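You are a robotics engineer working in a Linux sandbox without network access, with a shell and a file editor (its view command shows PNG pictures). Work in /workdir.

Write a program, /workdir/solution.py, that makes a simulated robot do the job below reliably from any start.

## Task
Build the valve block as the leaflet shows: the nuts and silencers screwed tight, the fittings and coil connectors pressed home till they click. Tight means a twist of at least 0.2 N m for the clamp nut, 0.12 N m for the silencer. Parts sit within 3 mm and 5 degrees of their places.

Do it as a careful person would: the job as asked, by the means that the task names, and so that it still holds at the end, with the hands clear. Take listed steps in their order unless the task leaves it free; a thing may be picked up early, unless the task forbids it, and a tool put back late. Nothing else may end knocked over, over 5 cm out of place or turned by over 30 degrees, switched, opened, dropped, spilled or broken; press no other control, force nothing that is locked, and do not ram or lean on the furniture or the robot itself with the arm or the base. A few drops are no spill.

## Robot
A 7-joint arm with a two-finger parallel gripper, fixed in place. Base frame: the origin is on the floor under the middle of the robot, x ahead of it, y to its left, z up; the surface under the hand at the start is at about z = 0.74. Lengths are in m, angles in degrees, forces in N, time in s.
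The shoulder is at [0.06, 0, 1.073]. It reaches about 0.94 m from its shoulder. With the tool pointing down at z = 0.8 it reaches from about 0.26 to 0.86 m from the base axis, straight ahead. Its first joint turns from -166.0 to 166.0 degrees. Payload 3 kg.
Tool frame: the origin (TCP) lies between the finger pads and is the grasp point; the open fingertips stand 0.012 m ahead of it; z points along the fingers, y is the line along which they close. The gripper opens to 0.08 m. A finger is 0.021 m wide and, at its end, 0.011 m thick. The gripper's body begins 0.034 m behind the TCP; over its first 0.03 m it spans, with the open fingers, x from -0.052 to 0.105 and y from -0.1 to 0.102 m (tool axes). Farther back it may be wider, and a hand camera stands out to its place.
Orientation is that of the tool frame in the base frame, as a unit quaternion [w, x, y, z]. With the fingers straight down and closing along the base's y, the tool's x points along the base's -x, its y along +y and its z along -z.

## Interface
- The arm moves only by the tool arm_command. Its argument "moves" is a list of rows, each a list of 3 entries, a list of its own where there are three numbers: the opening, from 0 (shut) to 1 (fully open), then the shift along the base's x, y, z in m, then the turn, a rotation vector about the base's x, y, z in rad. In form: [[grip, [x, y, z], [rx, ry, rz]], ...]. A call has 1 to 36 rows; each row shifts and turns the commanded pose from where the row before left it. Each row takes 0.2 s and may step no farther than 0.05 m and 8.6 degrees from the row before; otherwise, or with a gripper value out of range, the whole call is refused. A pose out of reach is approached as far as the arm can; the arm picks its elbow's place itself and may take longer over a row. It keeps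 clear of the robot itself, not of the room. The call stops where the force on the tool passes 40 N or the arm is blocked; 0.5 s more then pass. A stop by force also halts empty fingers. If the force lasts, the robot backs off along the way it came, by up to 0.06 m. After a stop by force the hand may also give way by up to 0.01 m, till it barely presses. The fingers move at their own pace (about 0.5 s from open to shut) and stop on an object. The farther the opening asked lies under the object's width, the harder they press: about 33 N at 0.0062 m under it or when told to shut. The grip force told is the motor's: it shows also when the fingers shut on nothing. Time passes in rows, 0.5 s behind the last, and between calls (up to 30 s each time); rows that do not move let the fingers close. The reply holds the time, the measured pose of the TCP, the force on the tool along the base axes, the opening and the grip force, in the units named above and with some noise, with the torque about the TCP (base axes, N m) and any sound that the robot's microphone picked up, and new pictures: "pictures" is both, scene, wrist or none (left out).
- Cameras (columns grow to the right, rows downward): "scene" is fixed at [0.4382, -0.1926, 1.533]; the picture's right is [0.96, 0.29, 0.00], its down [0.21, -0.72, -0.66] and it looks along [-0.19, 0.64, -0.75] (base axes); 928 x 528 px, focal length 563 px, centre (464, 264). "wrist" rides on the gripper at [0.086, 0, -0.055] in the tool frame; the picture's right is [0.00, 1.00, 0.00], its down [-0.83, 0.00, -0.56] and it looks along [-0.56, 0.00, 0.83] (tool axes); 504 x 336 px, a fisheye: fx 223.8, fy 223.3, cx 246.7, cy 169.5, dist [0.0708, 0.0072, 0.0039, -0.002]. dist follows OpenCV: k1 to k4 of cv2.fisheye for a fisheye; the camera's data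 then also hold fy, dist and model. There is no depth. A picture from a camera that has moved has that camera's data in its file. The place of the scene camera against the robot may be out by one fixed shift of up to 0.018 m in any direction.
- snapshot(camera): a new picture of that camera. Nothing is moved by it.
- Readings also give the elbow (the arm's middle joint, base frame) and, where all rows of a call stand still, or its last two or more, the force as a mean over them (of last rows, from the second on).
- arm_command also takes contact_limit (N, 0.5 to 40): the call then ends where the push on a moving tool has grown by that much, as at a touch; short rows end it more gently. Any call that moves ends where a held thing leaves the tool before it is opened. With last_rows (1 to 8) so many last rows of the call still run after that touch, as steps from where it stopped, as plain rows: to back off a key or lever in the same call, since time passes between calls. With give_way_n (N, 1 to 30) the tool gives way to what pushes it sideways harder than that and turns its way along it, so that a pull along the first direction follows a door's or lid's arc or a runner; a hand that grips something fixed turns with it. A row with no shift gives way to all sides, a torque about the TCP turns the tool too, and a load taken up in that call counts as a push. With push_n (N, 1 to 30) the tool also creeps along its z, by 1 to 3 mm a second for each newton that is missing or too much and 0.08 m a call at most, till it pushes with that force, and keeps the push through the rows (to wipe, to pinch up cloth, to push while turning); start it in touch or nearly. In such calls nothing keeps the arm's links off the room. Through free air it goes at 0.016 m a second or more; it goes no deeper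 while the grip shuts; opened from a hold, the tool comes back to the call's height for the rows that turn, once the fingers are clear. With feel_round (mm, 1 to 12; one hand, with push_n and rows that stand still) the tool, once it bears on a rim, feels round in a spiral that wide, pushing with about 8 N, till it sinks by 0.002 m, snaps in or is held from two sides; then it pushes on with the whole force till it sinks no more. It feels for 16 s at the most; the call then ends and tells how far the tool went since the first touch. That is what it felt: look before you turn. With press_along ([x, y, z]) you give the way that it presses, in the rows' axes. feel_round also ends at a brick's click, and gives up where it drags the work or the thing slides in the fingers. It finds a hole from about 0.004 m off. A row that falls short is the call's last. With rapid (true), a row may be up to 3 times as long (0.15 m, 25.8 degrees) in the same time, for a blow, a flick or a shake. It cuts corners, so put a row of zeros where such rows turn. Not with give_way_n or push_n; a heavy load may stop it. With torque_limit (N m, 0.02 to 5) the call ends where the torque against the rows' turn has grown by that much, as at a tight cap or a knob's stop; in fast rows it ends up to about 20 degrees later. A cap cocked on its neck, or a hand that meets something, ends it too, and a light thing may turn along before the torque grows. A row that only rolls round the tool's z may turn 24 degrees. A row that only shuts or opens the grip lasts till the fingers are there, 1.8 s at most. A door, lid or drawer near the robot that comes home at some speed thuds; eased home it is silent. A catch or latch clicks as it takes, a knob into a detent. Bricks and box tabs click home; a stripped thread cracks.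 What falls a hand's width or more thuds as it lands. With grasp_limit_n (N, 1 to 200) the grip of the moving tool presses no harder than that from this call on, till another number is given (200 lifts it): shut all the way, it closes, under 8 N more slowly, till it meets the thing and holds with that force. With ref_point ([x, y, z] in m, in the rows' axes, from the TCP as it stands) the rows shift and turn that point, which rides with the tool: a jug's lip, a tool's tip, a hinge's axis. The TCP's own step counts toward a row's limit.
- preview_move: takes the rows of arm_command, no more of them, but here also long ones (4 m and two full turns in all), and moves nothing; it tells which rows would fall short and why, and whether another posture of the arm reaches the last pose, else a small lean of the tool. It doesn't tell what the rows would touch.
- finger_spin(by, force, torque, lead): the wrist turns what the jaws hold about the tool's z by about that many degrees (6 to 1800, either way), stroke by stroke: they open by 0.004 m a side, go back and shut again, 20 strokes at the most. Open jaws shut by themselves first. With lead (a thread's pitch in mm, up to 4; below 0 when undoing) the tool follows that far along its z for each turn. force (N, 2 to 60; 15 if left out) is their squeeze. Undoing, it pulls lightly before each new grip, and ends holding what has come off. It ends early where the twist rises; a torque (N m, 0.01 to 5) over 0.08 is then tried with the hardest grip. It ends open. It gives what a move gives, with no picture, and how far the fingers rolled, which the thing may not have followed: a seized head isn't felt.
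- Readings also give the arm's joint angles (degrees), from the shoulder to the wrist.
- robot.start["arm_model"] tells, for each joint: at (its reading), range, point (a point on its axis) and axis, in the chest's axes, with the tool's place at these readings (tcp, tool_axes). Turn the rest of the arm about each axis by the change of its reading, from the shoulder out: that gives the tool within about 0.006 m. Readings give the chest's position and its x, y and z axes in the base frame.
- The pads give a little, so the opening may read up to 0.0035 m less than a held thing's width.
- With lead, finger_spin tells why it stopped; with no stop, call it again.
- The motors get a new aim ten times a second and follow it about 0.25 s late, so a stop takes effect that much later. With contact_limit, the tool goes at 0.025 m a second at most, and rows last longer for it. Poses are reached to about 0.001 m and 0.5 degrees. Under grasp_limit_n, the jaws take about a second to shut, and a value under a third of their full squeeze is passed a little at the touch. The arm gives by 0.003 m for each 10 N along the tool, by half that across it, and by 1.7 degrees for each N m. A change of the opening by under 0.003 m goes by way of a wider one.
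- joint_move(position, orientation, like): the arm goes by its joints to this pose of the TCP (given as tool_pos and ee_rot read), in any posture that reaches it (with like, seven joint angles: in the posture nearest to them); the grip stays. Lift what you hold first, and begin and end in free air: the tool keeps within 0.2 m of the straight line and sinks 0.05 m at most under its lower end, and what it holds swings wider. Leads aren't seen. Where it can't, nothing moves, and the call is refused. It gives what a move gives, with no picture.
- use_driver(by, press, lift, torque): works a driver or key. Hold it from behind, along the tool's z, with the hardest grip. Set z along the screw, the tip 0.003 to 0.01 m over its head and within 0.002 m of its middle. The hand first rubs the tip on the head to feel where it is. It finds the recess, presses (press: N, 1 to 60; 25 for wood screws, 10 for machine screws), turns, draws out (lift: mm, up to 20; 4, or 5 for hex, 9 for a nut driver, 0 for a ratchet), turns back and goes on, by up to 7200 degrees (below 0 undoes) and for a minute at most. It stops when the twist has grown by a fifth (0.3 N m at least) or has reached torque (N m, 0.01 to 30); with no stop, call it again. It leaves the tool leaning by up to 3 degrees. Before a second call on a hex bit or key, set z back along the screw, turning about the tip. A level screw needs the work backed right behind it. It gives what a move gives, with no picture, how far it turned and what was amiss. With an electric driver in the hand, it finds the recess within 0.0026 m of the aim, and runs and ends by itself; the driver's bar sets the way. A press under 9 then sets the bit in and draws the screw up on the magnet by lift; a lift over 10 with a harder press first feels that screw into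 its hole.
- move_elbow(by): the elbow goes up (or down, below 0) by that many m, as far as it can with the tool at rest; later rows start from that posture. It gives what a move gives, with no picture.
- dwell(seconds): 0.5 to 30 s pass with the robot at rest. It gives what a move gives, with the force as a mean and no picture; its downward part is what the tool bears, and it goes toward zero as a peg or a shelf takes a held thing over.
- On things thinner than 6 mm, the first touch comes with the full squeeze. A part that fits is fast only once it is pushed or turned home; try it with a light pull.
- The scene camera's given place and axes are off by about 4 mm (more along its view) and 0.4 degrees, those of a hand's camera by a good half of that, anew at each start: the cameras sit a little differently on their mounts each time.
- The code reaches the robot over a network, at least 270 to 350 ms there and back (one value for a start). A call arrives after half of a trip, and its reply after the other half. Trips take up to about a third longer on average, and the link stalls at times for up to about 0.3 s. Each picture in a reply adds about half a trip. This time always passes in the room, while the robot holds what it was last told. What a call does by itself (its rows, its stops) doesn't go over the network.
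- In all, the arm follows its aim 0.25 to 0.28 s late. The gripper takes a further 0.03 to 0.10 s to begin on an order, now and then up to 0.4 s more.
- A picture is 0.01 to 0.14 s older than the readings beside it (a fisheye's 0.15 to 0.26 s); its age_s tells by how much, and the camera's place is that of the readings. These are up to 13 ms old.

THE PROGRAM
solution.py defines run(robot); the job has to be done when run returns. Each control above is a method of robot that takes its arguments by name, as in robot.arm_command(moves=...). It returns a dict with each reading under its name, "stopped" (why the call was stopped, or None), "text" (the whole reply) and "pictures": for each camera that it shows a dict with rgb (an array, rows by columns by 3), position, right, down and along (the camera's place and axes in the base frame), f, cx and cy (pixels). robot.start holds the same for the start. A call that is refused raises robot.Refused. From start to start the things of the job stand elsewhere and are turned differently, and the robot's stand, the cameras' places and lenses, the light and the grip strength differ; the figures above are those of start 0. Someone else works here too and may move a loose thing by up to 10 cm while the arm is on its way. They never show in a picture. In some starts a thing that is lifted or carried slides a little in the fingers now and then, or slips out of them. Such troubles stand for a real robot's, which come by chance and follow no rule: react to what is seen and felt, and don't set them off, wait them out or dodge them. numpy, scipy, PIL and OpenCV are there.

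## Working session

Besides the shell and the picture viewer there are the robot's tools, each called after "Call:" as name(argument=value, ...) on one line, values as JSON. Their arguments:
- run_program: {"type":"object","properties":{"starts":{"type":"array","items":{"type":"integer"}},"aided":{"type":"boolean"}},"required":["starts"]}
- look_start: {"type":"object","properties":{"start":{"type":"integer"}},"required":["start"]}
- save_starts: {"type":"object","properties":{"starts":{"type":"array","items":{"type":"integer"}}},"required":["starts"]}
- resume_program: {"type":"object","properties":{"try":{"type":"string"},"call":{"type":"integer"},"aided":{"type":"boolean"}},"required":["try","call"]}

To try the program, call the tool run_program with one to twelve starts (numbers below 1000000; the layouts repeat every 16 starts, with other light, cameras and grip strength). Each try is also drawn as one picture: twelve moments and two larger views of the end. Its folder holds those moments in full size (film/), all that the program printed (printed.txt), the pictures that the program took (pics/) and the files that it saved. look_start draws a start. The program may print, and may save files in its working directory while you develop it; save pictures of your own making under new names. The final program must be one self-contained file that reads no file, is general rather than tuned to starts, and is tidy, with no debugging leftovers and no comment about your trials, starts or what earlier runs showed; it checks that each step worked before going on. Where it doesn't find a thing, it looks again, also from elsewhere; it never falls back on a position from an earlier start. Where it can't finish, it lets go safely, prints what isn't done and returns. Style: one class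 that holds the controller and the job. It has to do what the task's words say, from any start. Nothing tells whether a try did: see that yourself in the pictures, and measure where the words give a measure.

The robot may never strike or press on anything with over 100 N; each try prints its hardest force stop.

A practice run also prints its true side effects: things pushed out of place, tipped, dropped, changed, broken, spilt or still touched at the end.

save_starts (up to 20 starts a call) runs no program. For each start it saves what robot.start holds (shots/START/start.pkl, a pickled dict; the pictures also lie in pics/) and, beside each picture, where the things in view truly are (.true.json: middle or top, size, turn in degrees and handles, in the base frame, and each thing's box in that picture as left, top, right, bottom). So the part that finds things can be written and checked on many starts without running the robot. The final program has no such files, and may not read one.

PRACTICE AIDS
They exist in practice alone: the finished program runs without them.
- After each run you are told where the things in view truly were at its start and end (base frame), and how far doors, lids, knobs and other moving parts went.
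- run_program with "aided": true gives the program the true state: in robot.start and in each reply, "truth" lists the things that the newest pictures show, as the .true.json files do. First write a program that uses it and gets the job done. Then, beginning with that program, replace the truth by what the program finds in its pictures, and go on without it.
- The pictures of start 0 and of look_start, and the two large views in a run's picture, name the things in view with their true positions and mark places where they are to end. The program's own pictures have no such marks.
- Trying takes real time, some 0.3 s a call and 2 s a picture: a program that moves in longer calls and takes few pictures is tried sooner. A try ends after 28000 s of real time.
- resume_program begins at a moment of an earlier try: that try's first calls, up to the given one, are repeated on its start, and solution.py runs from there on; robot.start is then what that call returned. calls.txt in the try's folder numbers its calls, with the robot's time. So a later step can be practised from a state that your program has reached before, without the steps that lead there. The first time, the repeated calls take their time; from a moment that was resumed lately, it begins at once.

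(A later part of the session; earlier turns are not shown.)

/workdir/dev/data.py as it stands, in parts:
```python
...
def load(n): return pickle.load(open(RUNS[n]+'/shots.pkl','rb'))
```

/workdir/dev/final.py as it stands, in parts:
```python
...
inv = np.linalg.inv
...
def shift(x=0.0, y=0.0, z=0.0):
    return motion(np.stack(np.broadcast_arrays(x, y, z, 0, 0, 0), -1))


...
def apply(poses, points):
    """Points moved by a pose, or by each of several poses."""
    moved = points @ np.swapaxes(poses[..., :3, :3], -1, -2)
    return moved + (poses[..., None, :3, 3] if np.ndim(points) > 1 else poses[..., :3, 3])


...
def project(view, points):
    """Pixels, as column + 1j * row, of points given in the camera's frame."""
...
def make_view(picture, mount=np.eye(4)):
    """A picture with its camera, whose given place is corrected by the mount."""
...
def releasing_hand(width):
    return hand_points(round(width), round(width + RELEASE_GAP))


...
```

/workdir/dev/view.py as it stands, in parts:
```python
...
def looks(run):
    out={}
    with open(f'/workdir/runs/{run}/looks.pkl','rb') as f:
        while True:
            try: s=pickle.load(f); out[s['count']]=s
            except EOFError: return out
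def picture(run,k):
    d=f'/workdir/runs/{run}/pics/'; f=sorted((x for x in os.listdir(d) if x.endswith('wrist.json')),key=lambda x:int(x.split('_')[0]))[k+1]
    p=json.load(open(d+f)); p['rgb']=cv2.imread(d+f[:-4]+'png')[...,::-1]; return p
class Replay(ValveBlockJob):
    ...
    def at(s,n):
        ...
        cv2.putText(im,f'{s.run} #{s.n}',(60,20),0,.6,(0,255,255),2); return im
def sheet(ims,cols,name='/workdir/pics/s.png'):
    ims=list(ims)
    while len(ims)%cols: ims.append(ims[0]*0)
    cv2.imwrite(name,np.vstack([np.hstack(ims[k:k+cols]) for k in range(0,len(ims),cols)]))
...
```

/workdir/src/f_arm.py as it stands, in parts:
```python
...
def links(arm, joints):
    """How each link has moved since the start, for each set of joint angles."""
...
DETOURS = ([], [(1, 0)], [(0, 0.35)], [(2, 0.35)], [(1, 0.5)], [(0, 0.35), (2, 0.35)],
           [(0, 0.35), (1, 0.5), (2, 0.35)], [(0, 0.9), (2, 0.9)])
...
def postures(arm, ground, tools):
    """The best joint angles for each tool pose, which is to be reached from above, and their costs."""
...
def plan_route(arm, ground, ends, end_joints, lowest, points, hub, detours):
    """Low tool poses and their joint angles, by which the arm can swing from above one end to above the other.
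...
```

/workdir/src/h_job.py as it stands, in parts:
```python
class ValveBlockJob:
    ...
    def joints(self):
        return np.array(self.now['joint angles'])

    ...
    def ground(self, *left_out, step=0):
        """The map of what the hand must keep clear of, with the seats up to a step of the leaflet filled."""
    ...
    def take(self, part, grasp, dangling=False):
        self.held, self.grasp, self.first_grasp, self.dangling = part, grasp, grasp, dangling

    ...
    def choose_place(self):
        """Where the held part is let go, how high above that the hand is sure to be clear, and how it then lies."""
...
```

```bash
cd /workdir; head -16 runs/036_start401/log.txt | cut -c1-330; python3 - <<'EOF'
import pickle, numpy as np
s = pickle.load(open('/workdir/runs/036_start401/start.pkl', 'rb')); print(s['tool_pos'], s['joint angles'], s['elbow'], s['chest position'])
EOF
ls runs/036_start401/pics | head -4
```

```text
#2 12s arm_c 17x [377.2 14.4 -76.7] r60 g80  -> [324.8 344.5 279.4] lean 0v yaw -60.0 F[0.5 0.1 -0.2] Tz-0.01 w80.2 g0  
#3 14s move_  by=0.3 -> [324.5 344.4 279.2] lean 0v yaw -60.0 F[-0.2 -0.1 -0.4] Tz-0.02 w80.2 g0  out of reach, approached as far as the arm can: row 1
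#4 16s arm_c 8x [0.0 0.0 0.0] r60 g80  -> [323.9 345.3 280.4] lean 0v yaw -120.0 F[0.2 0.2 -0.3] Tz-0.02 w80.2 g0  
#5 18s move_  by=0.3 -> [324.1 345.0 279.7] lean 0v yaw -120.2 F[0.1 -0.1 -0.2] Tz0.02 w80.2 g0  out of reach, approached as far as the arm can: row 1
#6 20s arm_c 8x [0.0 0.0 0.0] r60 g80  -> [323.7 345.5 280.2] lean 0v yaw -180.2 F[-0.1 0.2 0.1] Tz0.01 w80.2 g0  
#7 22s move_  by=0.3 -> [323.8 345.4 279.9] lean 0v yaw -180.0 F[1.0 0.0 -0.3] Tz0.02 w80.2 g0  out of reach, approached as far as the arm can: row 1
#8 24s arm_c 8x [0.0 0.0 0.0] r60 g80  -> [323.8 345.6 280.2] lean 0v yaw -240.2 F[0.2 0.0 -0.4] Tz0.01 w80.2 g0  
#9 26s move_  by=0.3 -> [324.1 345.4 280.0] lean 0v yaw -240.0 F[0.3 0.4 -1.0] Tz-0.01 w80.2 g0  out of reach, approached as far as the arm can: row 1
#10 27s arm_c 3x [0.0 0.0 0.0] r16 g80  -> [323.9 345.3 280.3] lean 0v yaw -256.5 F[-0.1 -0.3 -0.5] Tz0.03 w80.2 g0  
#11 28s move_  by=0.3 -> [323.9 345.4 280.2] lean 0v yaw -256.4 F[-0.6 0.0 0.2] Tz-0.03 w80.2 g0  out of reach, approached as far as the arm can: row 1
#12 30s arm_c 1x [0.0 0.0 0.0] r3 g80  -> [323.5 345.6 280.1] lean 0v yaw -253.5 F[-0.6 0.4 0.1] Tz0.00 w80.2 g0  
#13 31s move_  by=0.3 -> [323.9 345.4 280.1] lean 0v yaw -253.6 F[-0.2 0.1 -0.5] Tz-0.03 w80.2 g0  out of reach, approached as far as the arm can: row 1
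#15 33s arm_c 1x [0.8 -0.8 -0.0] r1 g80  -> [324.9 344.2 280.6] lean 0v yaw -252.3 F[0.3 0.8 -0.1] Tz0.01 w80.2 g0  
#16 34s move_  by=0.3 -> [324.9 344.4 280.7] lean 0v yaw -252.3 F[-0.3 -0.1 -0.2] Tz-0.02 w80.2 g0  out of reach, approached as far as the arm can: row 1
#17 35s arm_c 1x [0.0 0.0 0.0] r6 g80  -> [324.9 344.4 280.7] lean 0v yaw -257.7 F[-0.4 -0.2 0.2] Tz0.03 w80.2 g0  
#18 36s move_  by=0.3 -> [324.9 344.4 280.8] lean 0v yaw -257.7 F[-1.2 0.2 -0.4] Tz-0.04 w80.2 g0  out of reach, approached as far as the arm can: row 1
[-0.0533, 0.3317, 1.0967] [9.5, 80.8, 126.6, 143.6, -54.4, 102.8, -199.8] [0.3482, 0.1142, 1.1683] [-0.0001, -0.0002, 1.0728]
000_scene.json
000_scene.png
000_wrist.json
000_wrist.png
```

```bash
cd /workdir; grep -n -B16 -A1 'slipped out' runs/036_start407/log.txt | cut -c1-190; grep -n 'silencer \[' runs/036_start407/log.txt | head -20
```

```text
86- >plan silencer [20.6 239.8 -0.0] lean 0^ yaw -234.0
87- <plan plan silencer cost 0.9 seats True w24/40 at [20.6 239.8 26.0] lean 0v yaw -264.0 cpu 1.1
88- >pick plan silencer cost 0.9 seats True w24/40 at [20.6 239.8 26.0] lean 0v yaw -264.0
89-  #29 87s joint   -> [20.6 239.2 100.8] lean 0v yaw -264.1 F[0.4 0.4 0.2] Tz-0.03 w40.1 g0  
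90-  #30 88s arm_c 3x [0.0 0.0 -44.0] r0 g40  -> [19.9 240.3 55.9] lean 0v yaw -264.1 F[-0.2 0.7 -0.1] Tz-0.01 w40.1 g0  
91-  #31 look
92-  >refit silencer [20.6 239.8 -0.0] lean 0^ yaw -84.0 
93-     settle q0.72 seen1.41 moved [0.0 -0.4 0.0] [-0.0 0.0 2.9]
94-  <refit True silencer [20.8 239.5 -0.0] lean 0^ yaw -84.0 cpu 0.1
95-  #32 90s arm_c 2x [0.0 -0.4 -6.0] r0 g40  -> [20.9 239.6 50.6] lean 0v yaw -264.1 F[0.5 0.6 0.1] Tz-0.02 w40.1 g0  
96-  #33 92s arm_c 5x [0.0 0.0 -24.0] r0 g40 conta=4.0 -> [20.6 239.6 25.7] lean 0v yaw -264.1 F[0.1 -1.0 0.3] Tz0.00 w40.1 g0  
97-  #34 93s arm_c 1x [0.0 0.0 0.0] r0 g0  -> [20.6 239.5 25.3] lean 0v yaw -264.1 F[0.3 0.0 -0.5] Tz0.00 w23.6 g23  mean force: [0.12, -0.07, -0.34]
98-  #35 95s arm_c 3x [0.0 0.0 12.0] r0 g0 conta=10 -> [20.6 238.9 37.1] lean 0v yaw -264.1 F[-0.3 0.1 -1.1] Tz0.00 w23.6 g23  
99-   grasp [-0.0 0.0 25.3] [-0.000 -0.000 -1.000]
100- >insert
101-  #36 97s arm_c 4x [0.0 0.0 92.0] r0 g0  -> [20.8 239.8 129.8] lean 0v yaw -264.1 F[0.1 0.3 0.1] Tz-0.03 w0.0 g18  
102:  MISHAP the silencer slipped out of the fingers
103-<move  plan silencer cost 0.9 seats True w24/40 at [20.9 239.2 26.0] lean 0v yaw -264.0 cpu 3.0
--
390- <plan plan silencer cost 1.7 seats True w24/40 at [244.0 11.1 35.3] lean 0v yaw -241.4 cpu 0.7
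391- >pick plan silencer cost 1.7 seats True w24/40 at [244.0 11.1 35.3] lean 0v yaw -241.4
392-  #172 374s joint   -> [244.4 10.9 131.6] lean 0v yaw -241.5 F[0.5 0.7 -0.6] Tz0.01 w40.4 g0  
393-  #173 376s arm_c 5x [0.0 0.0 -66.0] r0 g40  -> [243.4 11.8 64.4] lean 0v yaw -241.4 F[0.6 -1.1 0.3] Tz-0.01 w40.4 g0  
394-  #174 look
395-  >refit silencer [244.1 11.1 9.3] lean 0^ yaw -241.4 
396-     settle q0.64 seen1.40 moved [-0.0 0.2 -0.0] [-0.0 -0.0 2.1]
397-  <refit True silencer [244.0 11.2 9.3] lean 0^ yaw -241.4 cpu 0.1
398-  #175 378s arm_c 2x [-0.0 0.2 -6.0] r0 g40  -> [243.3 11.7 58.7] lean 0v yaw -241.4 F[0.3 -0.2 0.2] Tz-0.01 w40.4 g0  
399-  #176 379s arm_c 5x [0.0 0.0 -24.0] r0 g40 conta=4.0 -> [244.9 11.3 34.9] lean 0v yaw -241.4 F[-0.5 0.4 1.0] Tz0.00 w40.4 g0  
400-  #177 381s arm_c 1x [0.0 0.0 0.0] r0 g0  -> [244.9 11.3 34.9] lean 0v yaw -241.4 F[-1.3 1.0 -0.8] Tz0.01 w23.7 g23  mean force: [0.05, 0.14, -0.19]
401-  #178 382s arm_c 3x [0.0 0.0 12.0] r0 g0 conta=10 -> [243.2 11.7 47.5] lean 0v yaw -241.4 F[0.7 0.2 -0.8] Tz-0.01 w23.7 g23  
402-   grasp [-0.4 0.0 25.6] [-0.000 0.000 -1.000]
403- >insert
404-  #179 384s arm_c 4x [0.0 0.0 73.3] r0 g0  -> [243.2 11.7 121.9] lean 0v yaw -241.4 F[0.3 -0.1 0.3] Tz0.00 w23.7 g23  
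405-  #180 388s joint   -> [141.3 -18.9 121.0] lean 0v yaw -104.9 F[-0.5 -0.4 -0.1] Tz0.01 w0.0 g16 STOP the held thing left the tool; the commanded p heard: thud
406:  MISHAP the silencer slipped out of the fingers
407-<move  plan silencer cost 1.7 seats True w24/40 at [243.9 11.5 34.0] lean 0v yaw -241.4 cpu 5.3
62:     silencer [161.1 -91.0 0.0] lean 0^ yaw -179.6 [314 250 763]
63:     silencer [20.9 239.2 -0.0] lean 0^ yaw -234.0 [449 582 763]
74: >plan silencer [161.1 -91.0 0.0] lean 0^ yaw -179.6
76: >plan silencer [20.9 239.2 -0.0] lean 0^ yaw -234.0
80: >inspect silencer [20.9 239.2 -0.0] lean 0^ yaw -234.0  40.400
85: <inspect  silencer [20.6 239.8 -0.0] lean 0^ yaw -234.0 cpu 0.8
86: >plan silencer [20.6 239.8 -0.0] lean 0^ yaw -234.0
92:  >refit silencer [20.6 239.8 -0.0] lean 0^ yaw -84.0 
94:  <refit True silencer [20.8 239.5 -0.0] lean 0^ yaw -84.0 cpu 0.1
154:    silencer [161.3 -90.9 0.0] lean 0^ yaw -206.1 [315 250 763]
155:    silencer [47.3 235.3 12.2] lean 90^ yaw -28.9 [471 538 752]
165: >plan silencer [161.3 -90.9 0.0] lean 0^ yaw -206.1
167: >plan silencer [47.3 235.3 12.2] lean 90^ yaw -28.9
171: >inspect silencer [161.3 -90.9 0.0] lean 0^ yaw -206.1  40.400
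176: <inspect  silencer [161.2 -90.8 0.0] lean 0^ yaw -206.1 cpu 0.5
177: >plan silencer [161.2 -90.8 0.0] lean 0^ yaw -206.1
183:  >refit silencer [161.2 -90.8 0.0] lean 0^ yaw -221.1 
185:  <refit True silencer [161.0 -91.3 0.0] lean 0^ yaw -221.1 cpu 0.1
267: >plan silencer [47.1 235.1 12.2] lean 90^ yaw -29.0
269: >plan silencer [47.1 235.1 12.2] lean 90^ yaw -29.0
```

```bash
cd /workdir; grep -n -B14 -A3 'MISHAP the arm was blocked' runs/036_start403/log.txt | cut -c1-250
```

```text
1358-  #644 look
1359-  >refit connector [-240.4 15.8 10.8] lean 90^ yaw 86.4 
1360-     settle q0.45 seen1.32 moved [1.5 -1.3 0.0] [-0.0 -0.0 5.7]
1361-  <refit True connector [-238.5 16.0 10.8] lean 90^ yaw -267.8 cpu 0.1
1362-  #645 1408s arm_c 2x [0.5 -0.2 -6.0] r6 g38  -> [-238.9 29.7 41.6] lean 20v yaw -87.6 F[-0.2 -1.4 0.1] Tz-0.01 w38.2 g0  
1363-  #646 1410s arm_c 5x [0.0 0.0 -24.0] r0 g38 conta=4.0 -> [-239.2 29.8 18.2] lean 20v yaw -87.7 F[0.8 -0.1 0.4] Tz-0.05 w38.2 g0  
1364-  #647 1411s arm_c 1x [0.0 0.0 0.0] r0 g0  -> [-239.2 29.7 18.3] lean 20v yaw -87.7 F[0.3 0.1 0.3] Tz-0.03 w21.4 g43  mean force: [0.1, -0.17, -0.06]
1365-  #648 1413s arm_c 3x [0.0 0.0 12.0] r0 g0 conta=10 -> [-239.0 29.7 29.2] lean 20v yaw -87.8 F[-0.4 -0.3 -0.8] Tz0.03 w21.4 g42  
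1366-   grasp [-10.4 -0.0 11.8] [0.940 0.000 -0.342]
1367- >park
1368-  >choose_place
1369-  <choose_place release [-250.6 0.6 5.4] lean 30^ yaw -89.6 spare 0 end [-250.6 0.7 0.1] lean 0^ yaw -89.6 cpu 1.6
1370-  #649 1416s arm_c 1x [0.0 0.0 16.8] r0 g0  -> [-239.3 29.7 46.9] lean 20v yaw -87.8 F[-0.1 0.2 0.1] Tz0.02 w21.4 g43  
1371-  #650 1420s joint   -> [-243.4 11.7 43.5] lean 20v yaw -210.3 F[0.2 -0.8 -0.7] Tz0.03 w21.4 g43 STOP the arm was blocked; the commanded pose is no the forearm leant on something, up to 16 N
1372:  MISHAP the arm was blocked; the commanded pose is now the measured one
1373-<move  plan connector cost 1.7 seats True w22/38 at [-250.6 0.7 19.1] lean 0v yaw -209.6 cpu 6.0
1374-#651 1422s arm_c 4x [0.0 0.0 20.0] r0 g0  -> [-243.8 11.2 64.7] lean 19v yaw -210.8 F[-0.3 0.1 -0.2] Tz0.00 w21.4 g43  the forearm leant on something, up to 12 N
1375-#652 1423s arm_c 4x [0.0 0.0 76.5] r0 g0  -> [-243.4 9.8 140.3] lean 20v yaw -210.8 F[-0.1 -0.1 -0.3] Tz0.00 w21.4 g43  the forearm leant on something, up to 6 N
--
1504-  #709 look
1505-  >refit connector [-251.0 -33.8 10.8] lean 90v yaw -269.8 
1506-     settle q0.62 seen1.33 moved [-1.4 0.1 0.0] [0.0 -0.0 -2.2]
1507-  <refit True connector [-252.1 -34.7 10.8] lean 90v yaw 88.0 cpu 0.1
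1508-  #710 1541s arm_c 2x [-1.0 -0.3 -6.0] r2 g38  -> [-251.4 -19.8 42.0] lean 20v yaw -91.8 F[-0.1 0.2 1.1] Tz-0.02 w37.7 g0  
1509-  #711 1543s arm_c 5x [0.0 0.0 -24.0] r0 g38 conta=4.0 -> [-252.0 -20.4 19.1] lean 20v yaw -91.8 F[0.5 0.6 0.5] Tz-0.01 w37.7 g0  
1510-  #712 1544s arm_c 1x [0.0 0.0 0.0] r0 g0  -> [-252.1 -20.6 19.0] lean 20v yaw -91.8 F[0.3 0.6 -0.8] Tz0.02 w21.3 g43  mean force: [0.22, 0.27, -0.01]
1511-  #713 1546s arm_c 3x [0.0 0.0 12.0] r0 g0 conta=10 -> [-251.2 -20.5 29.0] lean 20v yaw -91.7 F[0.5 0.9 -0.1] Tz-0.02 w21.3 g43  
1512-   grasp [-10.4 -0.0 12.6] [0.940 0.000 -0.342]
1513- >park
1514-  >choose_place
1515-  <choose_place release [-250.5 1.0 3.7] lean 20^ yaw -89.8 spare 0 end [-250.5 1.1 0.1] lean 0^ yaw -89.8 cpu 1.4
1516-  #714 1549s arm_c 2x [0.0 0.0 30.7] r0 g0  -> [-250.3 -19.0 60.8] lean 20v yaw -91.8 F[0.7 0.2 0.3] Tz-0.03 w21.3 g44  
1517-  #715 1553s joint   -> [-250.9 2.7 53.3] lean 19v yaw -195.7 F[0.5 -0.2 0.2] Tz0.01 w21.3 g43 STOP the arm was blocked (forearm on something out the forearm leant on something, up to 36 N
1518:  MISHAP the arm was blocked (forearm on something outside); the commanded pose is now the measured one
1519-<move  plan connector cost 1.7 seats True w22/38 at [-250.5 1.1 19.1] lean 0v yaw -179.8 cpu 6.0
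1520-#716 1554s arm_c 4x [0.0 0.0 20.0] r0 g0  -> [-251.3 0.9 72.7] lean 18v yaw -195.6 F[-0.4 0.4 0.1] Tz0.03 w21.3 g42  the forearm leant on something, up to 5 N
1521-#717 1556s arm_c 3x [0.0 0.0 66.7] r0 g0  -> [-250.9 1.8 139.6] lean 19v yaw -195.6 F[0.7 -0.7 -0.8] Tz-0.02 w21.3 g43  the forearm leant on something, up to 11 N
```

View /workdir/runs/036_start401/film.png

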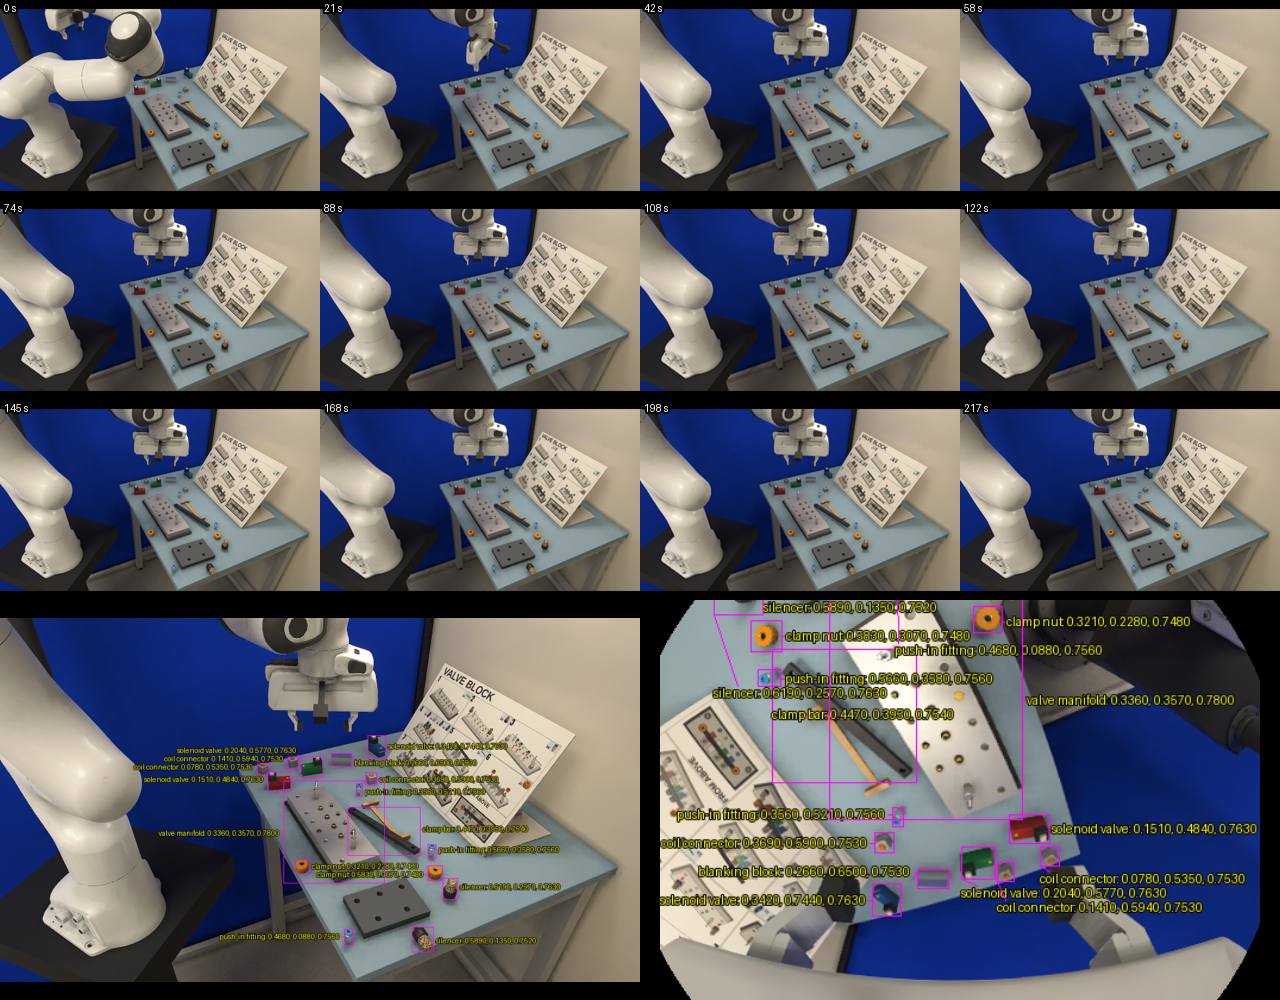

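```bash
cd /workdir; export OMP_NUM_THREADS=1; python3 - <<'EOF'
import pickle, glob, numpy as np
rows = {}
for f in glob.glob('/workdir/runs/0[23]*/start.pkl') + glob.glob('/workdir/shots/*/start.pkl'):
    n = int(f.split('/')[3].split('start')[-1]); s = pickle.load(open(f, 'rb'))
    if abs(s['joint angles'][2]) > 40: rows[n] = (n % 16, n, s['tool_pos'], s['joint angles'])
for r in sorted(rows.values()): print(*r)
EOF
grep -e '^>move' -e MISHAP -e '<choose_place' -e '<inspect' runs/036_start403/log.txt | tail -32 | cut -c1-170
```

```text
1 1 [-0.0583, 0.3307, 1.0967] [10.2, 80.6, 126.5, 143.5, -54.3, 102.6, -199.1]
1 401 [-0.0533, 0.3317, 1.0967] [9.5, 80.8, 126.6, 143.6, -54.4, 102.8, -199.8]
6 22 [0.4334, -0.2182, 1.0005] [15.0, -20.0, -45.0, 145.2, -18.2, 50.7, -16.5]
7 407 [-0.0045, 0.4529, 1.0542] [50.2, -20.6, 45.4, 136.5, 17.0, 59.3, 84.8]
11 27 [-0.0134, 0.4042, 0.9899] [54.0, -24.3, 46.7, 149.3, 22.9, 50.2, 82.9]
13 301 [-0.0466, 0.4724, 0.991] [35.9, -11.6, 66.2, 136.5, 14.1, 49.0, 92.3]
>move plan blanking block cost 1.2 seats True w56/72 at [-274.4 110.0 22.1] lean 0v yaw -180.8
 <inspect  blanking block [-274.9 110.9 0.1] lean 0^ yaw -180.4 cpu 0.7
>move plan red valve cost 1.8 seats True w21/37 at [-189.2 38.8 40.6] lean 0v yaw -165.2
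 <inspect  red valve [-184.9 22.5 0.1] lean 0^ yaw 14.9 cpu 0.7
>move plan clamp bar cost 4.3 seats True w16/32 at [236.4 160.4 16.6] lean 0v yaw -149.9
 <inspect  clamp bar [222.9 153.5 -0.3] lean 0^ yaw 30.2 cpu 3.0
>move plan nut cost 1.5 seats True w27/43 at [132.2 193.2 15.1] lean 0v yaw -234.8
 <inspect  nut [132.2 193.2 0.1] lean 0^ yaw -264.8 cpu 0.7
>move plan nut cost 1.7 seats True w27/43 at [323.6 97.4 15.1] lean 0v yaw -187.0
 <inspect  nut [323.0 97.3 0.1] lean 0^ yaw -112.0 cpu 0.6
>move plan connector cost 1.6 seats True w22/38 at [-120.4 145.7 19.1] lean 0v yaw -214.0
 <inspect  connector [-120.3 146.0 0.1] lean 0^ yaw 56.4 cpu 0.7
>move plan connector cost 2.2 seats True w22/38 at [-19.5 216.2 19.1] lean 0v yaw -233.1
 <inspect  connector [-19.6 216.5 0.1] lean 0^ yaw 37.0 cpu 0.6
>move plan connector cost 21.9 seats False w22/46 at [-308.8 -32.6 19.0] lean 10v yaw -191.8
 <inspect  connector [-310.4 -31.6 0.1] lean 0^ yaw 48.3 cpu 0.6
  <choose_place release [-250.6 0.7 0.1] lean 0^ yaw -209.6 spare 0 end [-250.6 0.7 0.1] lean 0^ yaw -209.6 cpu 1.1
>move plan connector cost 1.7 seats True w22/38 at [-250.6 0.7 19.1] lean 0v yaw -209.6
 <inspect  connector [-240.4 15.8 10.8] lean 90^ yaw 86.4 cpu 3.0
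  <choose_place release [-250.6 0.6 5.4] lean 30^ yaw -89.6 spare 0 end [-250.6 0.7 0.1] lean 0^ yaw -89.6 cpu 1.6
  MISHAP the arm was blocked; the commanded pose is now the measured one
  <choose_place release [-250.5 1.0 3.7] lean 20^ yaw -89.8 spare 0 end [-250.5 1.1 0.1] lean 0^ yaw -89.8 cpu 1.1
>move plan connector cost 1.7 seats True w22/38 at [-250.5 1.1 19.1] lean 0v yaw -179.8
 <inspect  connector [-251.7 -15.1 10.8] lean 90^ yaw -90.4 cpu 3.4
  <choose_place release [-250.5 1.0 3.7] lean 20^ yaw -269.8 spare 0 end [-250.5 1.1 0.1] lean 0^ yaw -269.8 cpu 1.7
>move plan connector cost 1.7 seats True w22/38 at [-250.5 1.1 19.1] lean 0v yaw -179.8
 <inspect  connector [-251.0 -33.8 10.8] lean 90v yaw -269.8 cpu 3.2
  <choose_place release [-250.5 1.0 3.7] lean 20^ yaw -89.8 spare 0 end [-250.5 1.1 0.1] lean 0^ yaw -89.8 cpu 1.4
  MISHAP the arm was blocked (forearm on something outside); the commanded pose is now the measured one
  <choose_place release [-250.5 1.0 3.7] lean 20^ yaw -89.8 spare 0 end [-250.5 1.1 0.1] lean 0^ yaw -89.8 cpu 1.6
>move plan connector cost 1.7 seats True w22/38 at [-250.5 1.1 19.1] lean 0v yaw -179.8
 <inspect  connector [-251.8 0.9 0.1] lean 0^ yaw -269.6 cpu 0.8
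```

```bash
cd /workdir; grep -B7 'MISHAP' runs/036_start411/log.txt runs/036_start415/log.txt -h | cut -c1-200;  grep -e '^>move' -e MISHAP -e '<choose_place' -e '<inspect' runs/036_start411/log.txt | grep -e bar -e MISHAP -e choose_place | cut -c1-170
```

```text
<move  plan clamp bar cost 43.5 seats False w10/26 at [-16.3 151.8 21.3] lean 2v yaw -220.0 cpu 12.2
>choose
 >plan clamp bar [-224.0 25.7 0.1] lean 0^ yaw 59.8
 <plan plan clamp bar cost 5.8 seats True w16/32 at [-232.1 11.9 16.6] lean 0v yaw 59.8 cpu 1.1
<choose plan clamp bar cost 5.8 seats True w16/32 at [-232.1 11.9 16.6] lean 0v yaw 59.8 cpu 1.1
>move plan clamp bar cost 5.8 seats True w16/32 at [-232.1 11.9 16.6] lean 0v yaw 59.8
 >inspect clamp bar [-224.0 25.7 0.1] lean 0^ yaw 59.8  32.000
  MISHAP no clear way for the hand
--
 <plan plan clamp bar cost inf seats False cpu 2.6
 >plan clamp bar [-12.2 -59.2 21.7] lean 83^ yaw -178.4 nut [17.6 -94.1 0.1] lean 0^ yaw -5.6
 <plan plan clamp bar cost inf seats False cpu 2.5
 >plan clamp bar [-12.2 -59.2 21.7] lean 83^ yaw -178.4 connector [-58.8 -93.0 0.1] lean 0^ yaw -44.9
 <plan plan clamp bar cost inf seats False cpu 2.4
<choose plan clamp bar cost inf seats False cpu 8.4
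>drag clamp bar [-12.2 -59.2 21.7] lean 83^ yaw -178.4
 MISHAP no way to take hold of the clamp bar
--
  #380 761s arm_c 4x [0.0 0.0 -53.4] r0 g32  -> [277.1 236.3 47.0] lean 0v yaw -269.9 F[-0.6 0.4 0.7] Tz-0.03 w31.9 g0  
  #381 look
  >refit clamp bar [276.6 253.2 0.1] lean 0^ yaw -89.9 
     settle q0.89 seen1.06 moved [-0.1 0.1 -0.0] [-0.0 0.0 0.0]
  <refit True clamp bar [276.4 253.2 0.1] lean 0^ yaw -89.9 cpu 0.1
  #382 763s arm_c 2x [-0.1 0.1 -6.0] r0 g32  -> [275.9 236.7 40.5] lean 0v yaw -269.9 F[-0.2 -0.4 0.0] Tz-0.01 w31.9 g0  
  #383 765s arm_c 5x [0.0 0.0 -24.0] r0 g32 conta=4.0 -> [275.6 237.8 21.7] lean 0v yaw -269.9 F[0.9 0.3 -0.6] Tz-0.04 w31.9 g0 STOP stopped in row 5: the force on the tool chang 
  MISHAP the hand met something
  <choose_place release [168.1 147.2 12.2] lean 90^ yaw -90.4 spare 0 end [168.1 147.2 12.2] lean 90^ yaw -90.4 cpu 2.0
  <choose_place release [286.6 -7.2 12.7] lean 20^ yaw 57.9 spare 0 end [286.0 -8.3 8.0] lean 0^ yaw 57.9 cpu 1.6
>move plan clamp bar cost 43.5 seats False w10/26 at [-16.3 151.8 21.3] lean 2v yaw -220.0
 <inspect  clamp bar [-16.8 158.6 10.8] lean 90^ yaw 50.2 cpu 4.1
  <choose_place release [-224.0 25.7 10.3] lean 66^ yaw 59.8 spare 0 end [-224.0 25.7 0.1] lean 0^ yaw 59.8 cpu 4.7
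>move plan clamp bar cost 5.8 seats True w16/32 at [-232.1 11.9 16.6] lean 0v yaw 59.8
  MISHAP no clear way for the hand
 <inspect  clamp bar [-224.0 25.7 0.1] lean 0^ yaw 59.8 cpu 1.9
 MISHAP no way to take hold of the clamp bar
>move plan clamp bar cost 41.1 seats False w10/26 at [-232.6 32.1 17.9] lean 0v yaw 59.6
 <inspect  clamp bar [-228.6 30.1 7.1] lean 88^ yaw -121.2 cpu 3.7
  <choose_place release [195.1 199.3 10.3] lean 66^ yaw -120.2 spare 0 end [195.2 199.2 0.1] lean 0^ yaw -120.2 cpu 3.9
>move plan clamp bar cost 4.3 seats True w16/32 at [203.2 213.0 16.6] lean 0v yaw -120.2
 <inspect  clamp bar [199.7 195.1 -0.6] lean 0^ yaw 59.4 cpu 3.2
```

```bash
cd /workdir; n=$(grep -n 'plan connector cost 21.9' runs/036_start403/log.txt | grep '>pick' | head -1 | cut -d: -f1); [ -z "$n" ] && n=$(grep -n '>move plan connector cost 21.9' runs/036_start403/log.txt | cut -d: -f1); sed -n "$n,1560p" runs/036_start403/log.txt | awk '/^ *>pick/ {p=1} /^<move/ {p=0} p' | grep -v -e settle -e '>refit' -e '>choose' -e '>let_go' -e 'look$' | cut -c1-165 | sed 's/Tz[-0-9.]* //; s/mean force.*//' | head -90
```

```text
 >pick plan connector cost 21.9 seats False w22/46 at [-309.4 -32.4 19.0] lean 10v yaw -192.1
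  #619 1359s joint   -> [-309.5 -32.7 100.1] lean 10v yaw -192.2 F[0.0 0.4 -0.1] w46.2 g0  
  #620 1361s arm_c 4x [0.0 0.0 -51.0] r0 g46  -> [-309.5 -33.3 47.5] lean 10v yaw -192.2 F[0.4 0.2 0.5] w46.2 g0  
  <refit True connector [-311.2 -31.3 0.1] lean 0^ yaw -222.4 cpu 0.1
  #622 1364s arm_c 2x [-0.4 0.8 -6.0] r1 g46  -> [-310.1 -32.5 41.6] lean 10v yaw -192.7 F[-0.1 -0.8 -0.6] w46.2 g0  
  #623 1365s arm_c 5x [0.0 0.0 -24.0] r0 g46 conta=4.0 -> [-309.3 -31.5 17.9] lean 10v yaw -192.7 F[0.2 0.3 0.5] w46.2 g0  
  #624 1367s arm_c 1x [0.0 0.0 0.0] r0 g0  -> [-309.2 -31.5 18.1] lean 10v yaw -192.7 F[-0.2 0.1 0.0] w28.2 g43  
  #625 1369s arm_c 3x [0.0 0.0 12.0] r0 g0 conta=10 -> [-309.7 -33.1 30.1] lean 10v yaw -192.7 F[-0.3 0.4 0.2] w28.2 g43  
   grasp [1.0 0.0 18.0] [-0.174 0.000 -0.985]
 >park
  <choose_place release [-250.6 0.7 0.1] lean 0^ yaw -209.6 spare 0 end [-250.6 0.7 0.1] lean 0^ yaw -209.6 cpu 1.1
  #626 1371s arm_c 1x [0.0 0.0 12.0] r0 g0  -> [-309.6 -32.9 41.6] lean 10v yaw -192.7 F[-0.9 0.2 -0.3] w28.2 g42  
  #627 1373s joint   -> [-249.0 -0.7 42.5] lean 10v yaw -209.5 F[-1.0 0.9 -1.4] w28.2 g43  
    grasp [0.1 0.7 16.7] [-0.201 -0.001 -0.980]
  #629 1375s arm_c 3x [0.9 -0.9 -14.6] r2 g0 conta=3 -> [-247.2 -0.9 28.5] lean 12v yaw -209.7 F[-0.2 1.5 0.1] w28.2 g43  
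  #630 1378s arm_c 11x [0.0 0.0 -17.0] r0 g0 conta=2 -> [-247.2 -0.9 18.2] lean 12v yaw -209.7 F[-1.1 -1.0 1.8] w28.2 g43 STOP stopped in row 10: the force on
   #631 1380s arm_c 1x [0.0 0.0 0.0] r0 g29  -> [-246.4 -0.3 18.3] lean 12v yaw -209.7 F[-0.2 0.9 0.7] w29.3 g2  
   #632 1382s arm_c 5x [0.0 0.0 25.0] r0 g29  -> [-246.6 -0.1 41.2] lean 12v yaw -209.7 F[-0.3 -0.3 -0.3] w29.3 g2  
 >pick plan connector cost 30.0 seats False w22/38 at [-239.5 30.2 17.3] lean 20v yaw -93.6
  #642 1404s joint   -> [-239.2 30.3 113.2] lean 20v yaw -93.8 F[0.5 0.1 -0.2] w38.2 g0  
  #643 1406s arm_c 5x [0.0 0.0 -65.7] r0 g38  -> [-239.5 30.7 47.9] lean 20v yaw -93.8 F[0.5 0.1 -0.3] w38.2 g0  
  <refit True connector [-238.5 16.0 10.8] lean 90^ yaw -267.8 cpu 0.1
  #645 1408s arm_c 2x [0.5 -0.2 -6.0] r6 g38  -> [-238.9 29.7 41.6] lean 20v yaw -87.6 F[-0.2 -1.4 0.1] w38.2 g0  
  #646 1410s arm_c 5x [0.0 0.0 -24.0] r0 g38 conta=4.0 -> [-239.2 29.8 18.2] lean 20v yaw -87.7 F[0.8 -0.1 0.4] w38.2 g0  
  #647 1411s arm_c 1x [0.0 0.0 0.0] r0 g0  -> [-239.2 29.7 18.3] lean 20v yaw -87.7 F[0.3 0.1 0.3] w21.4 g43  
  #648 1413s arm_c 3x [0.0 0.0 12.0] r0 g0 conta=10 -> [-239.0 29.7 29.2] lean 20v yaw -87.8 F[-0.4 -0.3 -0.8] w21.4 g42  
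   grasp [-10.4 -0.0 11.8] [0.940 0.000 -0.342]
 >park
  <choose_place release [-250.6 0.6 5.4] lean 30^ yaw -89.6 spare 0 end [-250.6 0.7 0.1] lean 0^ yaw -89.6 cpu 1.6
  #649 1416s arm_c 1x [0.0 0.0 16.8] r0 g0  -> [-239.3 29.7 46.9] lean 20v yaw -87.8 F[-0.1 0.2 0.1] w21.4 g43  
  #650 1420s joint   -> [-243.4 11.7 43.5] lean 20v yaw -210.3 F[0.2 -0.8 -0.7] w21.4 g43 STOP the arm was blocked; the commanded pose is no the forearm leant
  MISHAP the arm was blocked; the commanded pose is now the measured one
 >pick plan connector cost 30.5 seats False w22/38 at [-251.8 -29.5 17.3] lean 20v yaw 89.6
  #682 1485s joint   -> [-252.0 -29.2 113.1] lean 20v yaw 89.9 F[0.8 -0.2 0.4] w37.4 g0  
  #683 1487s arm_c 5x [0.0 0.0 -65.7] r0 g38  -> [-251.8 -29.7 47.9] lean 20v yaw 89.7 F[-0.1 -0.1 0.5] w37.4 g0  
  <refit True connector [-251.6 -15.0 10.8] lean 90^ yaw 88.6 cpu 0.1
  #685 1490s arm_c 2x [-0.0 0.1 -6.0] r1 g38  -> [-251.7 -29.9 40.8] lean 20v yaw 88.7 F[0.6 0.9 0.3] w37.4 g0  
  #686 1492s arm_c 5x [0.0 0.0 -24.0] r0 g38 conta=4.0 -> [-252.6 -29.1 18.2] lean 20v yaw 88.7 F[-0.8 0.1 -0.4] w37.4 g0  
  #687 1493s arm_c 1x [0.0 0.0 0.0] r0 g0  -> [-252.5 -29.2 17.8] lean 20v yaw 88.7 F[0.4 -0.1 0.3] w21.5 g43  
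  #688 1495s arm_c 3x [0.0 0.0 12.0] r0 g0 conta=10 -> [-252.4 -29.2 28.7] lean 20v yaw 88.7 F[0.4 -0.2 0.2] w21.5 g43  
   grasp [-10.9 0.0 11.5] [0.940 0.000 -0.342]
 >park
  <choose_place release [-250.5 1.0 3.7] lean 20^ yaw -269.8 spare 0 end [-250.5 1.1 0.1] lean 0^ yaw -269.8 cpu 1.7
  #689 1498s arm_c 3x [0.0 0.0 50.7] r0 g0  -> [-251.2 -29.7 79.7] lean 20v yaw 88.7 F[-1.5 0.2 -0.1] w21.5 g43  
  #690 1502s joint   -> [-250.5 2.9 80.3] lean 50v yaw -269.8 F[0.9 -0.2 0.0] w21.5 g43  
  #691 1503s arm_c 3x [0.0 0.0 -35.6] r0 g0  -> [-251.7 2.4 44.8] lean 50v yaw -269.8 F[0.8 -0.4 0.6] w21.5 g43  
    grasp [-10.6 0.1 11.2] [0.944 -0.008 -0.331]
  #693 1506s arm_c 3x [0.1 0.2 -13.4] r1 g0 conta=3 -> [-250.6 3.2 31.6] lean 51v yaw -269.7 F[0.0 0.1 0.0] w21.5 g43  
  #694 1508s arm_c 11x [0.0 0.0 -17.0] r0 g0 conta=2 -> [-250.0 3.6 22.5] lean 51v yaw -269.7 F[0.2 -1.0 0.8] w21.5 g43 STOP stopped in row 8: the force on th
   #695 1510s arm_c 1x [0.0 0.0 0.0] r0 g29  -> [-250.2 3.6 22.5] lean 50v yaw -269.2 F[0.4 -0.2 -0.1] w28.4 g0  
   #696 1512s arm_c 5x [0.0 0.0 25.0] r0 g29  -> [-250.0 2.9 48.1] lean 50v yaw -269.2 F[-0.4 0.9 0.1] w28.4 g0  
 >pick plan connector cost 30.2 seats False w22/38 at [-251.1 -19.4 17.3] lean 20v yaw -89.8
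  #707 1537s joint   -> [-251.0 -19.8 112.8] lean 20v yaw -89.8 F[0.1 0.9 0.6] w37.7 g0  
  #708 1539s arm_c 5x [0.0 0.0 -65.7] r0 g38  -> [-252.0 -19.8 48.4] lean 20v yaw -89.8 F[0.2 0.0 0.6] w37.7 g0  
  <refit True connector [-252.1 -34.7 10.8] lean 90v yaw 88.0 cpu 0.1
  #710 1541s arm_c 2x [-1.0 -0.3 -6.0] r2 g38  -> [-251.4 -19.8 42.0] lean 20v yaw -91.8 F[-0.1 0.2 1.1] w37.7 g0  
  #711 1543s arm_c 5x [0.0 0.0 -24.0] r0 g38 conta=4.0 -> [-252.0 -20.4 19.1] lean 20v yaw -91.8 F[0.5 0.6 0.5] w37.7 g0  
  #712 1544s arm_c 1x [0.0 0.0 0.0] r0 g0  -> [-252.1 -20.6 19.0] lean 20v yaw -91.8 F[0.3 0.6 -0.8] w21.3 g43  
  #713 1546s arm_c 3x [0.0 0.0 12.0] r0 g0 conta=10 -> [-251.2 -20.5 29.0] lean 20v yaw -91.7 F[0.5 0.9 -0.1] w21.3 g43  
   grasp [-10.4 -0.0 12.6] [0.940 0.000 -0.342]
 >park
  <choose_place release [-250.5 1.0 3.7] lean 20^ yaw -89.8 spare 0 end [-250.5 1.1 0.1] lean 0^ yaw -89.8 cpu 1.4
  #714 1549s arm_c 2x [0.0 0.0 30.7] r0 g0  -> [-250.3 -19.0 60.8] lean 20v yaw -91.8 F[0.7 0.2 0.3] w21.3 g44  
  #715 1553s joint   -> [-250.9 2.7 53.3] lean 19v yaw -195.7 F[0.5 -0.2 0.2] w21.3 g43 STOP the arm was blocked (forearm on something out the forearm leant o
  MISHAP the arm was blocked (forearm on something outside); the commanded pose is now the measured one
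```

```bash
cd /workdir/dev; export OMP_NUM_THREADS=1; cat > t4.py <<'EOF'
from view import *
j = Replay('036_start403'); np.set_printoptions(suppress=True, linewidth=170)
for n, lift in (644, 47), (709, 61):
    j.at(n); T = inv(j.table.pose)
    print('table', j.table.width, j.table.depth, j.table.pose[:2].round(2).tolist(), [(b.corners.min(0).round(), b.corners.max(0).round()) for b in j.table.walls[1:]])
    print('q', j.joints.round(), 'tool in table', (T @ j.tool)[:3, 3].round())
    part = [t for t in j.things if t.name == 'connector' and not t.seat][0]
    j.take(part, inv(part.pose) @ shift(z=-30) @ j.tool); j.width = 21.6
    rel, spare, end = j.choose_place(); goal = rel @ j.grasp; g = j.ground()
    last, c = postures(j.arm, g, goal[None]); print('goal', (T @ goal)[:3, 3].round(), 'lean', np.degrees(np.arccos(-goal[2, 2])).round(), last.round(), c)
    pts = np.r_[releasing_hand(j.width), apply(inv(j.grasp), part.shape.edges.points)]
    tools, q = plan_route(j.arm, g, np.array([shift(z=-19) @ j.tool, goal]), np.r_[[j.joints], last], goal[2, 3] + 25, pts, j.hub, DETOURS)
    print(q.round(), tools[:, 2, 3].round())
    mv = links(j.arm, np.linspace(q[0], q[-1], 11))
    for m in mv:
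        P = T @ m[6] @ j.arm.tool
        print('tool', P[:3, 3].round(), 'elbow', apply(T @ m[3], j.arm.pivots[3]).round(), 'wristc', apply(T @ m[5], j.arm.pivots[5]).round(), 'wrist minx', apply(T @ m[5], j.arm.wrist)[:, 0].min().round(), 'side', (T @ m[5])[:3, :3] @ j.arm.axes[5].round(2))
EOF
python3 t4.py; grep -h 'up to' ../runs/0[23]*/log.txt | grep -c .; grep -l 'leant' ../runs/0[23]*/log.txt
```

```text
table 694.1498995535832 609.6454631753584 [[0.71, 0.71, 0.0, 290.24], [-0.71, 0.71, 0.0, 311.19]] [(array([-574., -914.,    0.]), array([-374.,  914.,  900.]))]
q [  69.   42.    4.   98.    9.   57. -156.] tool in table [-239.  145.   48.]
goal [-250.  114.   22.] lean 40.0 [[71. 54.  0. 82. 17. 82. 18.]] [0.27051285]
[[  69.   42.    4.   98.    9.   57. -156.]
 [  71.   51.   -0.   83.   17.   83.   19.]] [47. 47.]
tool [-239.  145.   47.] elbow [ -57. -134.  512.] wristc [-202.  138.  269.] wrist minx -330.0 side [-0.93210981 -0.31997281  0.14208696]
tool [-239.  142.   46.] elbow [ -59. -132.  507.] wristc [-204.  143.  268.] wrist minx -332.0 side [-0.93418488 -0.3111517   0.14792985]
tool [-240.  140.   45.] elbow [ -61. -130.  503.] wristc [-206.  148.  267.] wrist minx -335.0 side [-0.93604221 -0.30259843  0.15381537]
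tool [-241.  137.   44.] elbow [ -62. -128.  499.] wristc [-208.  153.  266.] wrist minx -337.0 side [-0.93768628 -0.29432325  0.15974436]
tool [-242.  134.   43.] elbow [ -64. -126.  494.] wristc [-210.  157.  265.] wrist minx -339.0 side [-0.93912156 -0.28633609  0.16571765]
tool [-243.  131.   43.] elbow [ -66. -124.  490.] wristc [-212.  162.  264.] wrist minx -341.0 side [-0.9403525  -0.27864658  0.17173604]
tool [-244.  127.   43.] elbow [ -68. -122.  485.] wristc [-214.  166.  263.] wrist minx -343.0 side [-0.9413835  -0.27126402  0.17780027]
tool [-246.  124.   44.] elbow [ -70. -121.  481.] wristc [-216.  171.  262.] wrist minx -345.0 side [-0.9422189  -0.26419739  0.18391106]
tool [-247.  121.   45.] elbow [ -71. -119.  476.] wristc [-218.  175.  261.] wrist minx -347.0 side [-0.94286295 -0.25745529  0.19006901]
tool [-248.  117.   46.] elbow [ -73. -117.  472.] wristc [-220.  179.  260.] wrist minx -349.0 side [-0.94331976 -0.25104598  0.19627467]
tool [-250.  114.   47.] elbow [ -75. -116.  467.] wristc [-222.  183.  259.] wrist minx -351.0 side [-0.9435933  -0.24497735  0.2025285 ]
table 694.1498995535832 609.6454631753584 [[0.71, 0.71, 0.0, 290.24], [-0.71, 0.71, 0.0, 311.19]] [(array([-574., -914.,    0.]), array([-374.,  914.,  900.]))]
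q [  72.   37.    4.  108.   10.   53. -157.] tool in table [-251.   94.   48.]
goal [-249.  117.   19.] lean 50.0 [[70. 63.  0. 67. 19. 97. 19.]] [0.28930155]
[[  72.   36.    4.  108.   10.   54. -157.]
 [  70.   59.   -0.   69.   19.   99.   19.]] [60. 60.]
tool [-251.   94.   60.] elbow [ -61. -162.  542.] wristc [-216.   89.  282.] wrist minx -343.0 side [-0.91431443 -0.3704101   0.13500176]
tool [-252.   99.   58.] elbow [ -63. -154.  532.] wristc [-219.  105.  280.] wrist minx -346.0 side [-0.92034175 -0.35067644  0.14627749]
tool [-252.  103.   56.] elbow [ -66. -146.  521.] wristc [-221.  120.  278.] wrist minx -348.0 side [-0.92551601 -0.33160279  0.15766959]
tool [-252.  107.   54.] elbow [ -67. -139.  510.] wristc [-222.  135.  275.] wrist minx -350.0 side [-0.92986245 -0.31326817  0.16917114]
tool [-253.  110.   54.] elbow [ -69. -132.  499.] wristc [-223.  150.  273.] wrist minx -351.0 side [-0.93340946 -0.29574813  0.18077564]
tool [-252.  113.   53.] elbow [ -70. -125.  488.] wristc [-223.  164.  270.] wrist minx -352.0 side [-0.93618794 -0.27911432  0.19247683]
tool [-252.  115.   54.] elbow [ -71. -119.  476.] wristc [-223.  177.  268.] wrist minx -352.0 side [-0.93823069 -0.26343411  0.20426854]
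tool [-252.  116.   54.] elbow [ -72. -113.  464.] wristc [-223.  190.  265.] wrist minx -351.0 side [-0.93957167 -0.24877019  0.21614453]
tool [-251.  117.   56.] elbow [ -73. -108.  452.] wristc [-222.  201.  262.] wrist minx -351.0 side [-0.94024536 -0.23518034  0.2280984 ]
tool [-250.  117.   58.] elbow [ -73. -103.  440.] wristc [-221.  213.  259.] wrist minx -350.0 side [-0.94028604 -0.22271713  0.24012341]
tool [-249.  117.   60.] elbow [-73. -99. 428.] wristc [-220.  223.  256.] wrist minx -349.0 side [-0.93972719 -0.21142771  0.25221249]
42
../runs/020_start172/log.txt
../runs/031_start4/log.txt
../runs/036_start403/log.txt
../runs/036_start411/log.txt
```

```bash
cd /workdir; grep -h -B3 leant runs/036_start411/log.txt | cut -c1-220 | head -40; echo; grep -h -m2 leant runs/020_start172/log.txt runs/031_start4/log.txt | cut -c1-220; grep -n 'leant' runs/036_start403/log.txt | cut -c1-60,100-260
```

```text
 <inspect  clamp bar [-224.0 25.7 0.1] lean 0^ yaw 59.8 cpu 1.9
<move  plan clamp bar cost 5.8 seats True w16/32 at [-232.1 11.9 16.6] lean 0v yaw 59.8 cpu 1.9
#409 815s arm_c 4x [0.0 0.0 20.0] r0 g17  -> [-235.3 38.5 65.6] lean 25v yaw -120.3 F[0.2 -0.1 -1.6] Tz-0.01 w16.4 g0  
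#410 816s arm_c 4x [0.0 0.0 73.2] r0 g17  -> [-235.1 38.1 140.8] lean 25v yaw -120.3 F[-0.2 -0.3 0.3] Tz-0.01 w16.4 g0  the forearm leant on something, up to 15 N
#411 818s arm_c 1x [10.7 -16.9 0.0] r0 g17  -> [-217.7 33.7 140.7] lean 25v yaw -120.3 F[0.0 0.9 -0.3] Tz-0.01 w16.4 g0  the forearm leant on something, up to 16 N

  #224 516s arm_c 7x [0.1 -0.3 -49.7] r2 g0  -> [-113.0 -28.0 88.3] lean 62v yaw -180.4 F[-0.2 0.0 0.3] Tz0.02 w23.3 g22 STOP stopped in row 7: the arm was blocked; the co the wrist leant on something, up to 17 N
 #237 564s joint   -> [-123.8 -28.3 216.5] lean 62v yaw -180.3 F[0.8 0.2 -0.4] Tz-0.04 w23.3 g22  the wrist leant on something, up to 17 N
 #69 218s arm_c 23x [7.8 44.3 0.0] r0 g0 conta=10 -> [-294.9 151.3 38.0] lean 0v yaw -175.2 F[-1.1 -1.1 4.3] Tz0.01 w0.0 g0  the forearm leant on something, up to 10 N
#70 219s arm_c 4x [0.0 0.0 20.0] r0 g0  -> [-295.4 152.0 56.3] lean 0v yaw -175.2 F[0.4 0.3 -0.7] Tz0.00 w0.0 g0  the forearm leant on something, up to 10 N
1371:  #650 1420s joint   -> [-243.4 11.7 43.5] lean 20v yaw43 STOP the arm was blocked; the commanded pose is no the forearm leant on something, up to 16 N
1374:#651 1422s arm_c 4x [0.0 0.0 20.0] r0 g0  -> [-243.8 11 -0.2] Tz0.00 w21.4 g43  the forearm leant on something, up to 12 N
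1375:#652 1423s arm_c 4x [0.0 0.0 76.5] r0 g0  -> [-243.4 9.1 -0.3] Tz0.00 w21.4 g43  the forearm leant on something, up to 6 N
1517:  #715 1553s joint   -> [-250.9 2.7 53.3] lean 19v yaw  STOP the arm was blocked (forearm on something out the forearm leant on something, up to 36 N
1520:#716 1554s arm_c 4x [0.0 0.0 20.0] r0 g0  -> [-251.3 0.0.1] Tz0.03 w21.3 g42  the forearm leant on something, up to 5 N
1521:#717 1556s arm_c 3x [0.0 0.0 66.7] r0 g0  -> [-250.9 1. -0.8] Tz-0.02 w21.3 g43  the forearm leant on something, up to 11 N
1522:#718 1557s arm_c 1x [13.2 -15.0 0.0] r0 g0  -> [-233.5 0.6 -0.5] Tz0.01 w21.3 g43  the forearm leant on something, up to 12 N
```

```bash
cd /workdir/dev; export OMP_NUM_THREADS=1; cat > t5.py <<'EOF'
from view import *
import json
j = Replay('036_start403'); j.at(644)
d = '/workdir/runs/036_start403/pics/'; f = sorted(x for x in os.listdir(d) if x.endswith('scene.json'))[0]
p = json.load(open(d + f)); p['rgb'] = cv2.imread(d + f[:-4] + 'png')[..., ::-1]; v = make_view(p)
im = cv2.resize(p['rgb'][..., ::-1].copy(), None, fx=1.5, fy=1.5)
def line(v, im, a, b, c, s):
    P = apply(inv(v.pose) @ j.table.pose, np.linspace(a, b, 200)); px = project(v, P[P[:, 2] > 10])
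    for q in px: cv2.circle(im, (int(q.real * s), int(q.imag * s)), 0, c, -1)
w = j.table.width / 2
for off, c in (0, (0, 255, 255)), (27, (0, 0, 255)):
    line(v, im, (-w - off, -900, -740), (-w - off, 600, -740), c, 1.5)
line(v, im, (-w, 0, 0), (-w, 610, 0), (0, 255, 0), 1.5)
ims = []
for n in sorted(j.looks)[1:3]:
    j.n = n; st = j.looks[n]; vv = make_view(picture(j.run, list(j.looks).index(n)), j.mount); i2 = cv2.resize(np.uint8(vv.image[..., ::-1]), (696, 464)); s = 696 / 504
    for off, c in (0, (0, 255, 255)), (27, (0, 0, 255)): line(vv, i2, (-w - off, -900, -740), (-w - off, 600, -740), c, s)
    line(vv, i2, (-w, 0, 0), (-w, 610, 0), (0, 255, 0), s); ims.append(i2)
cv2.imwrite('/workdir/pics/s.png', np.vstack([im, np.hstack(ims)]))
EOF
python3 t5.py
```

```text
(no output)
```

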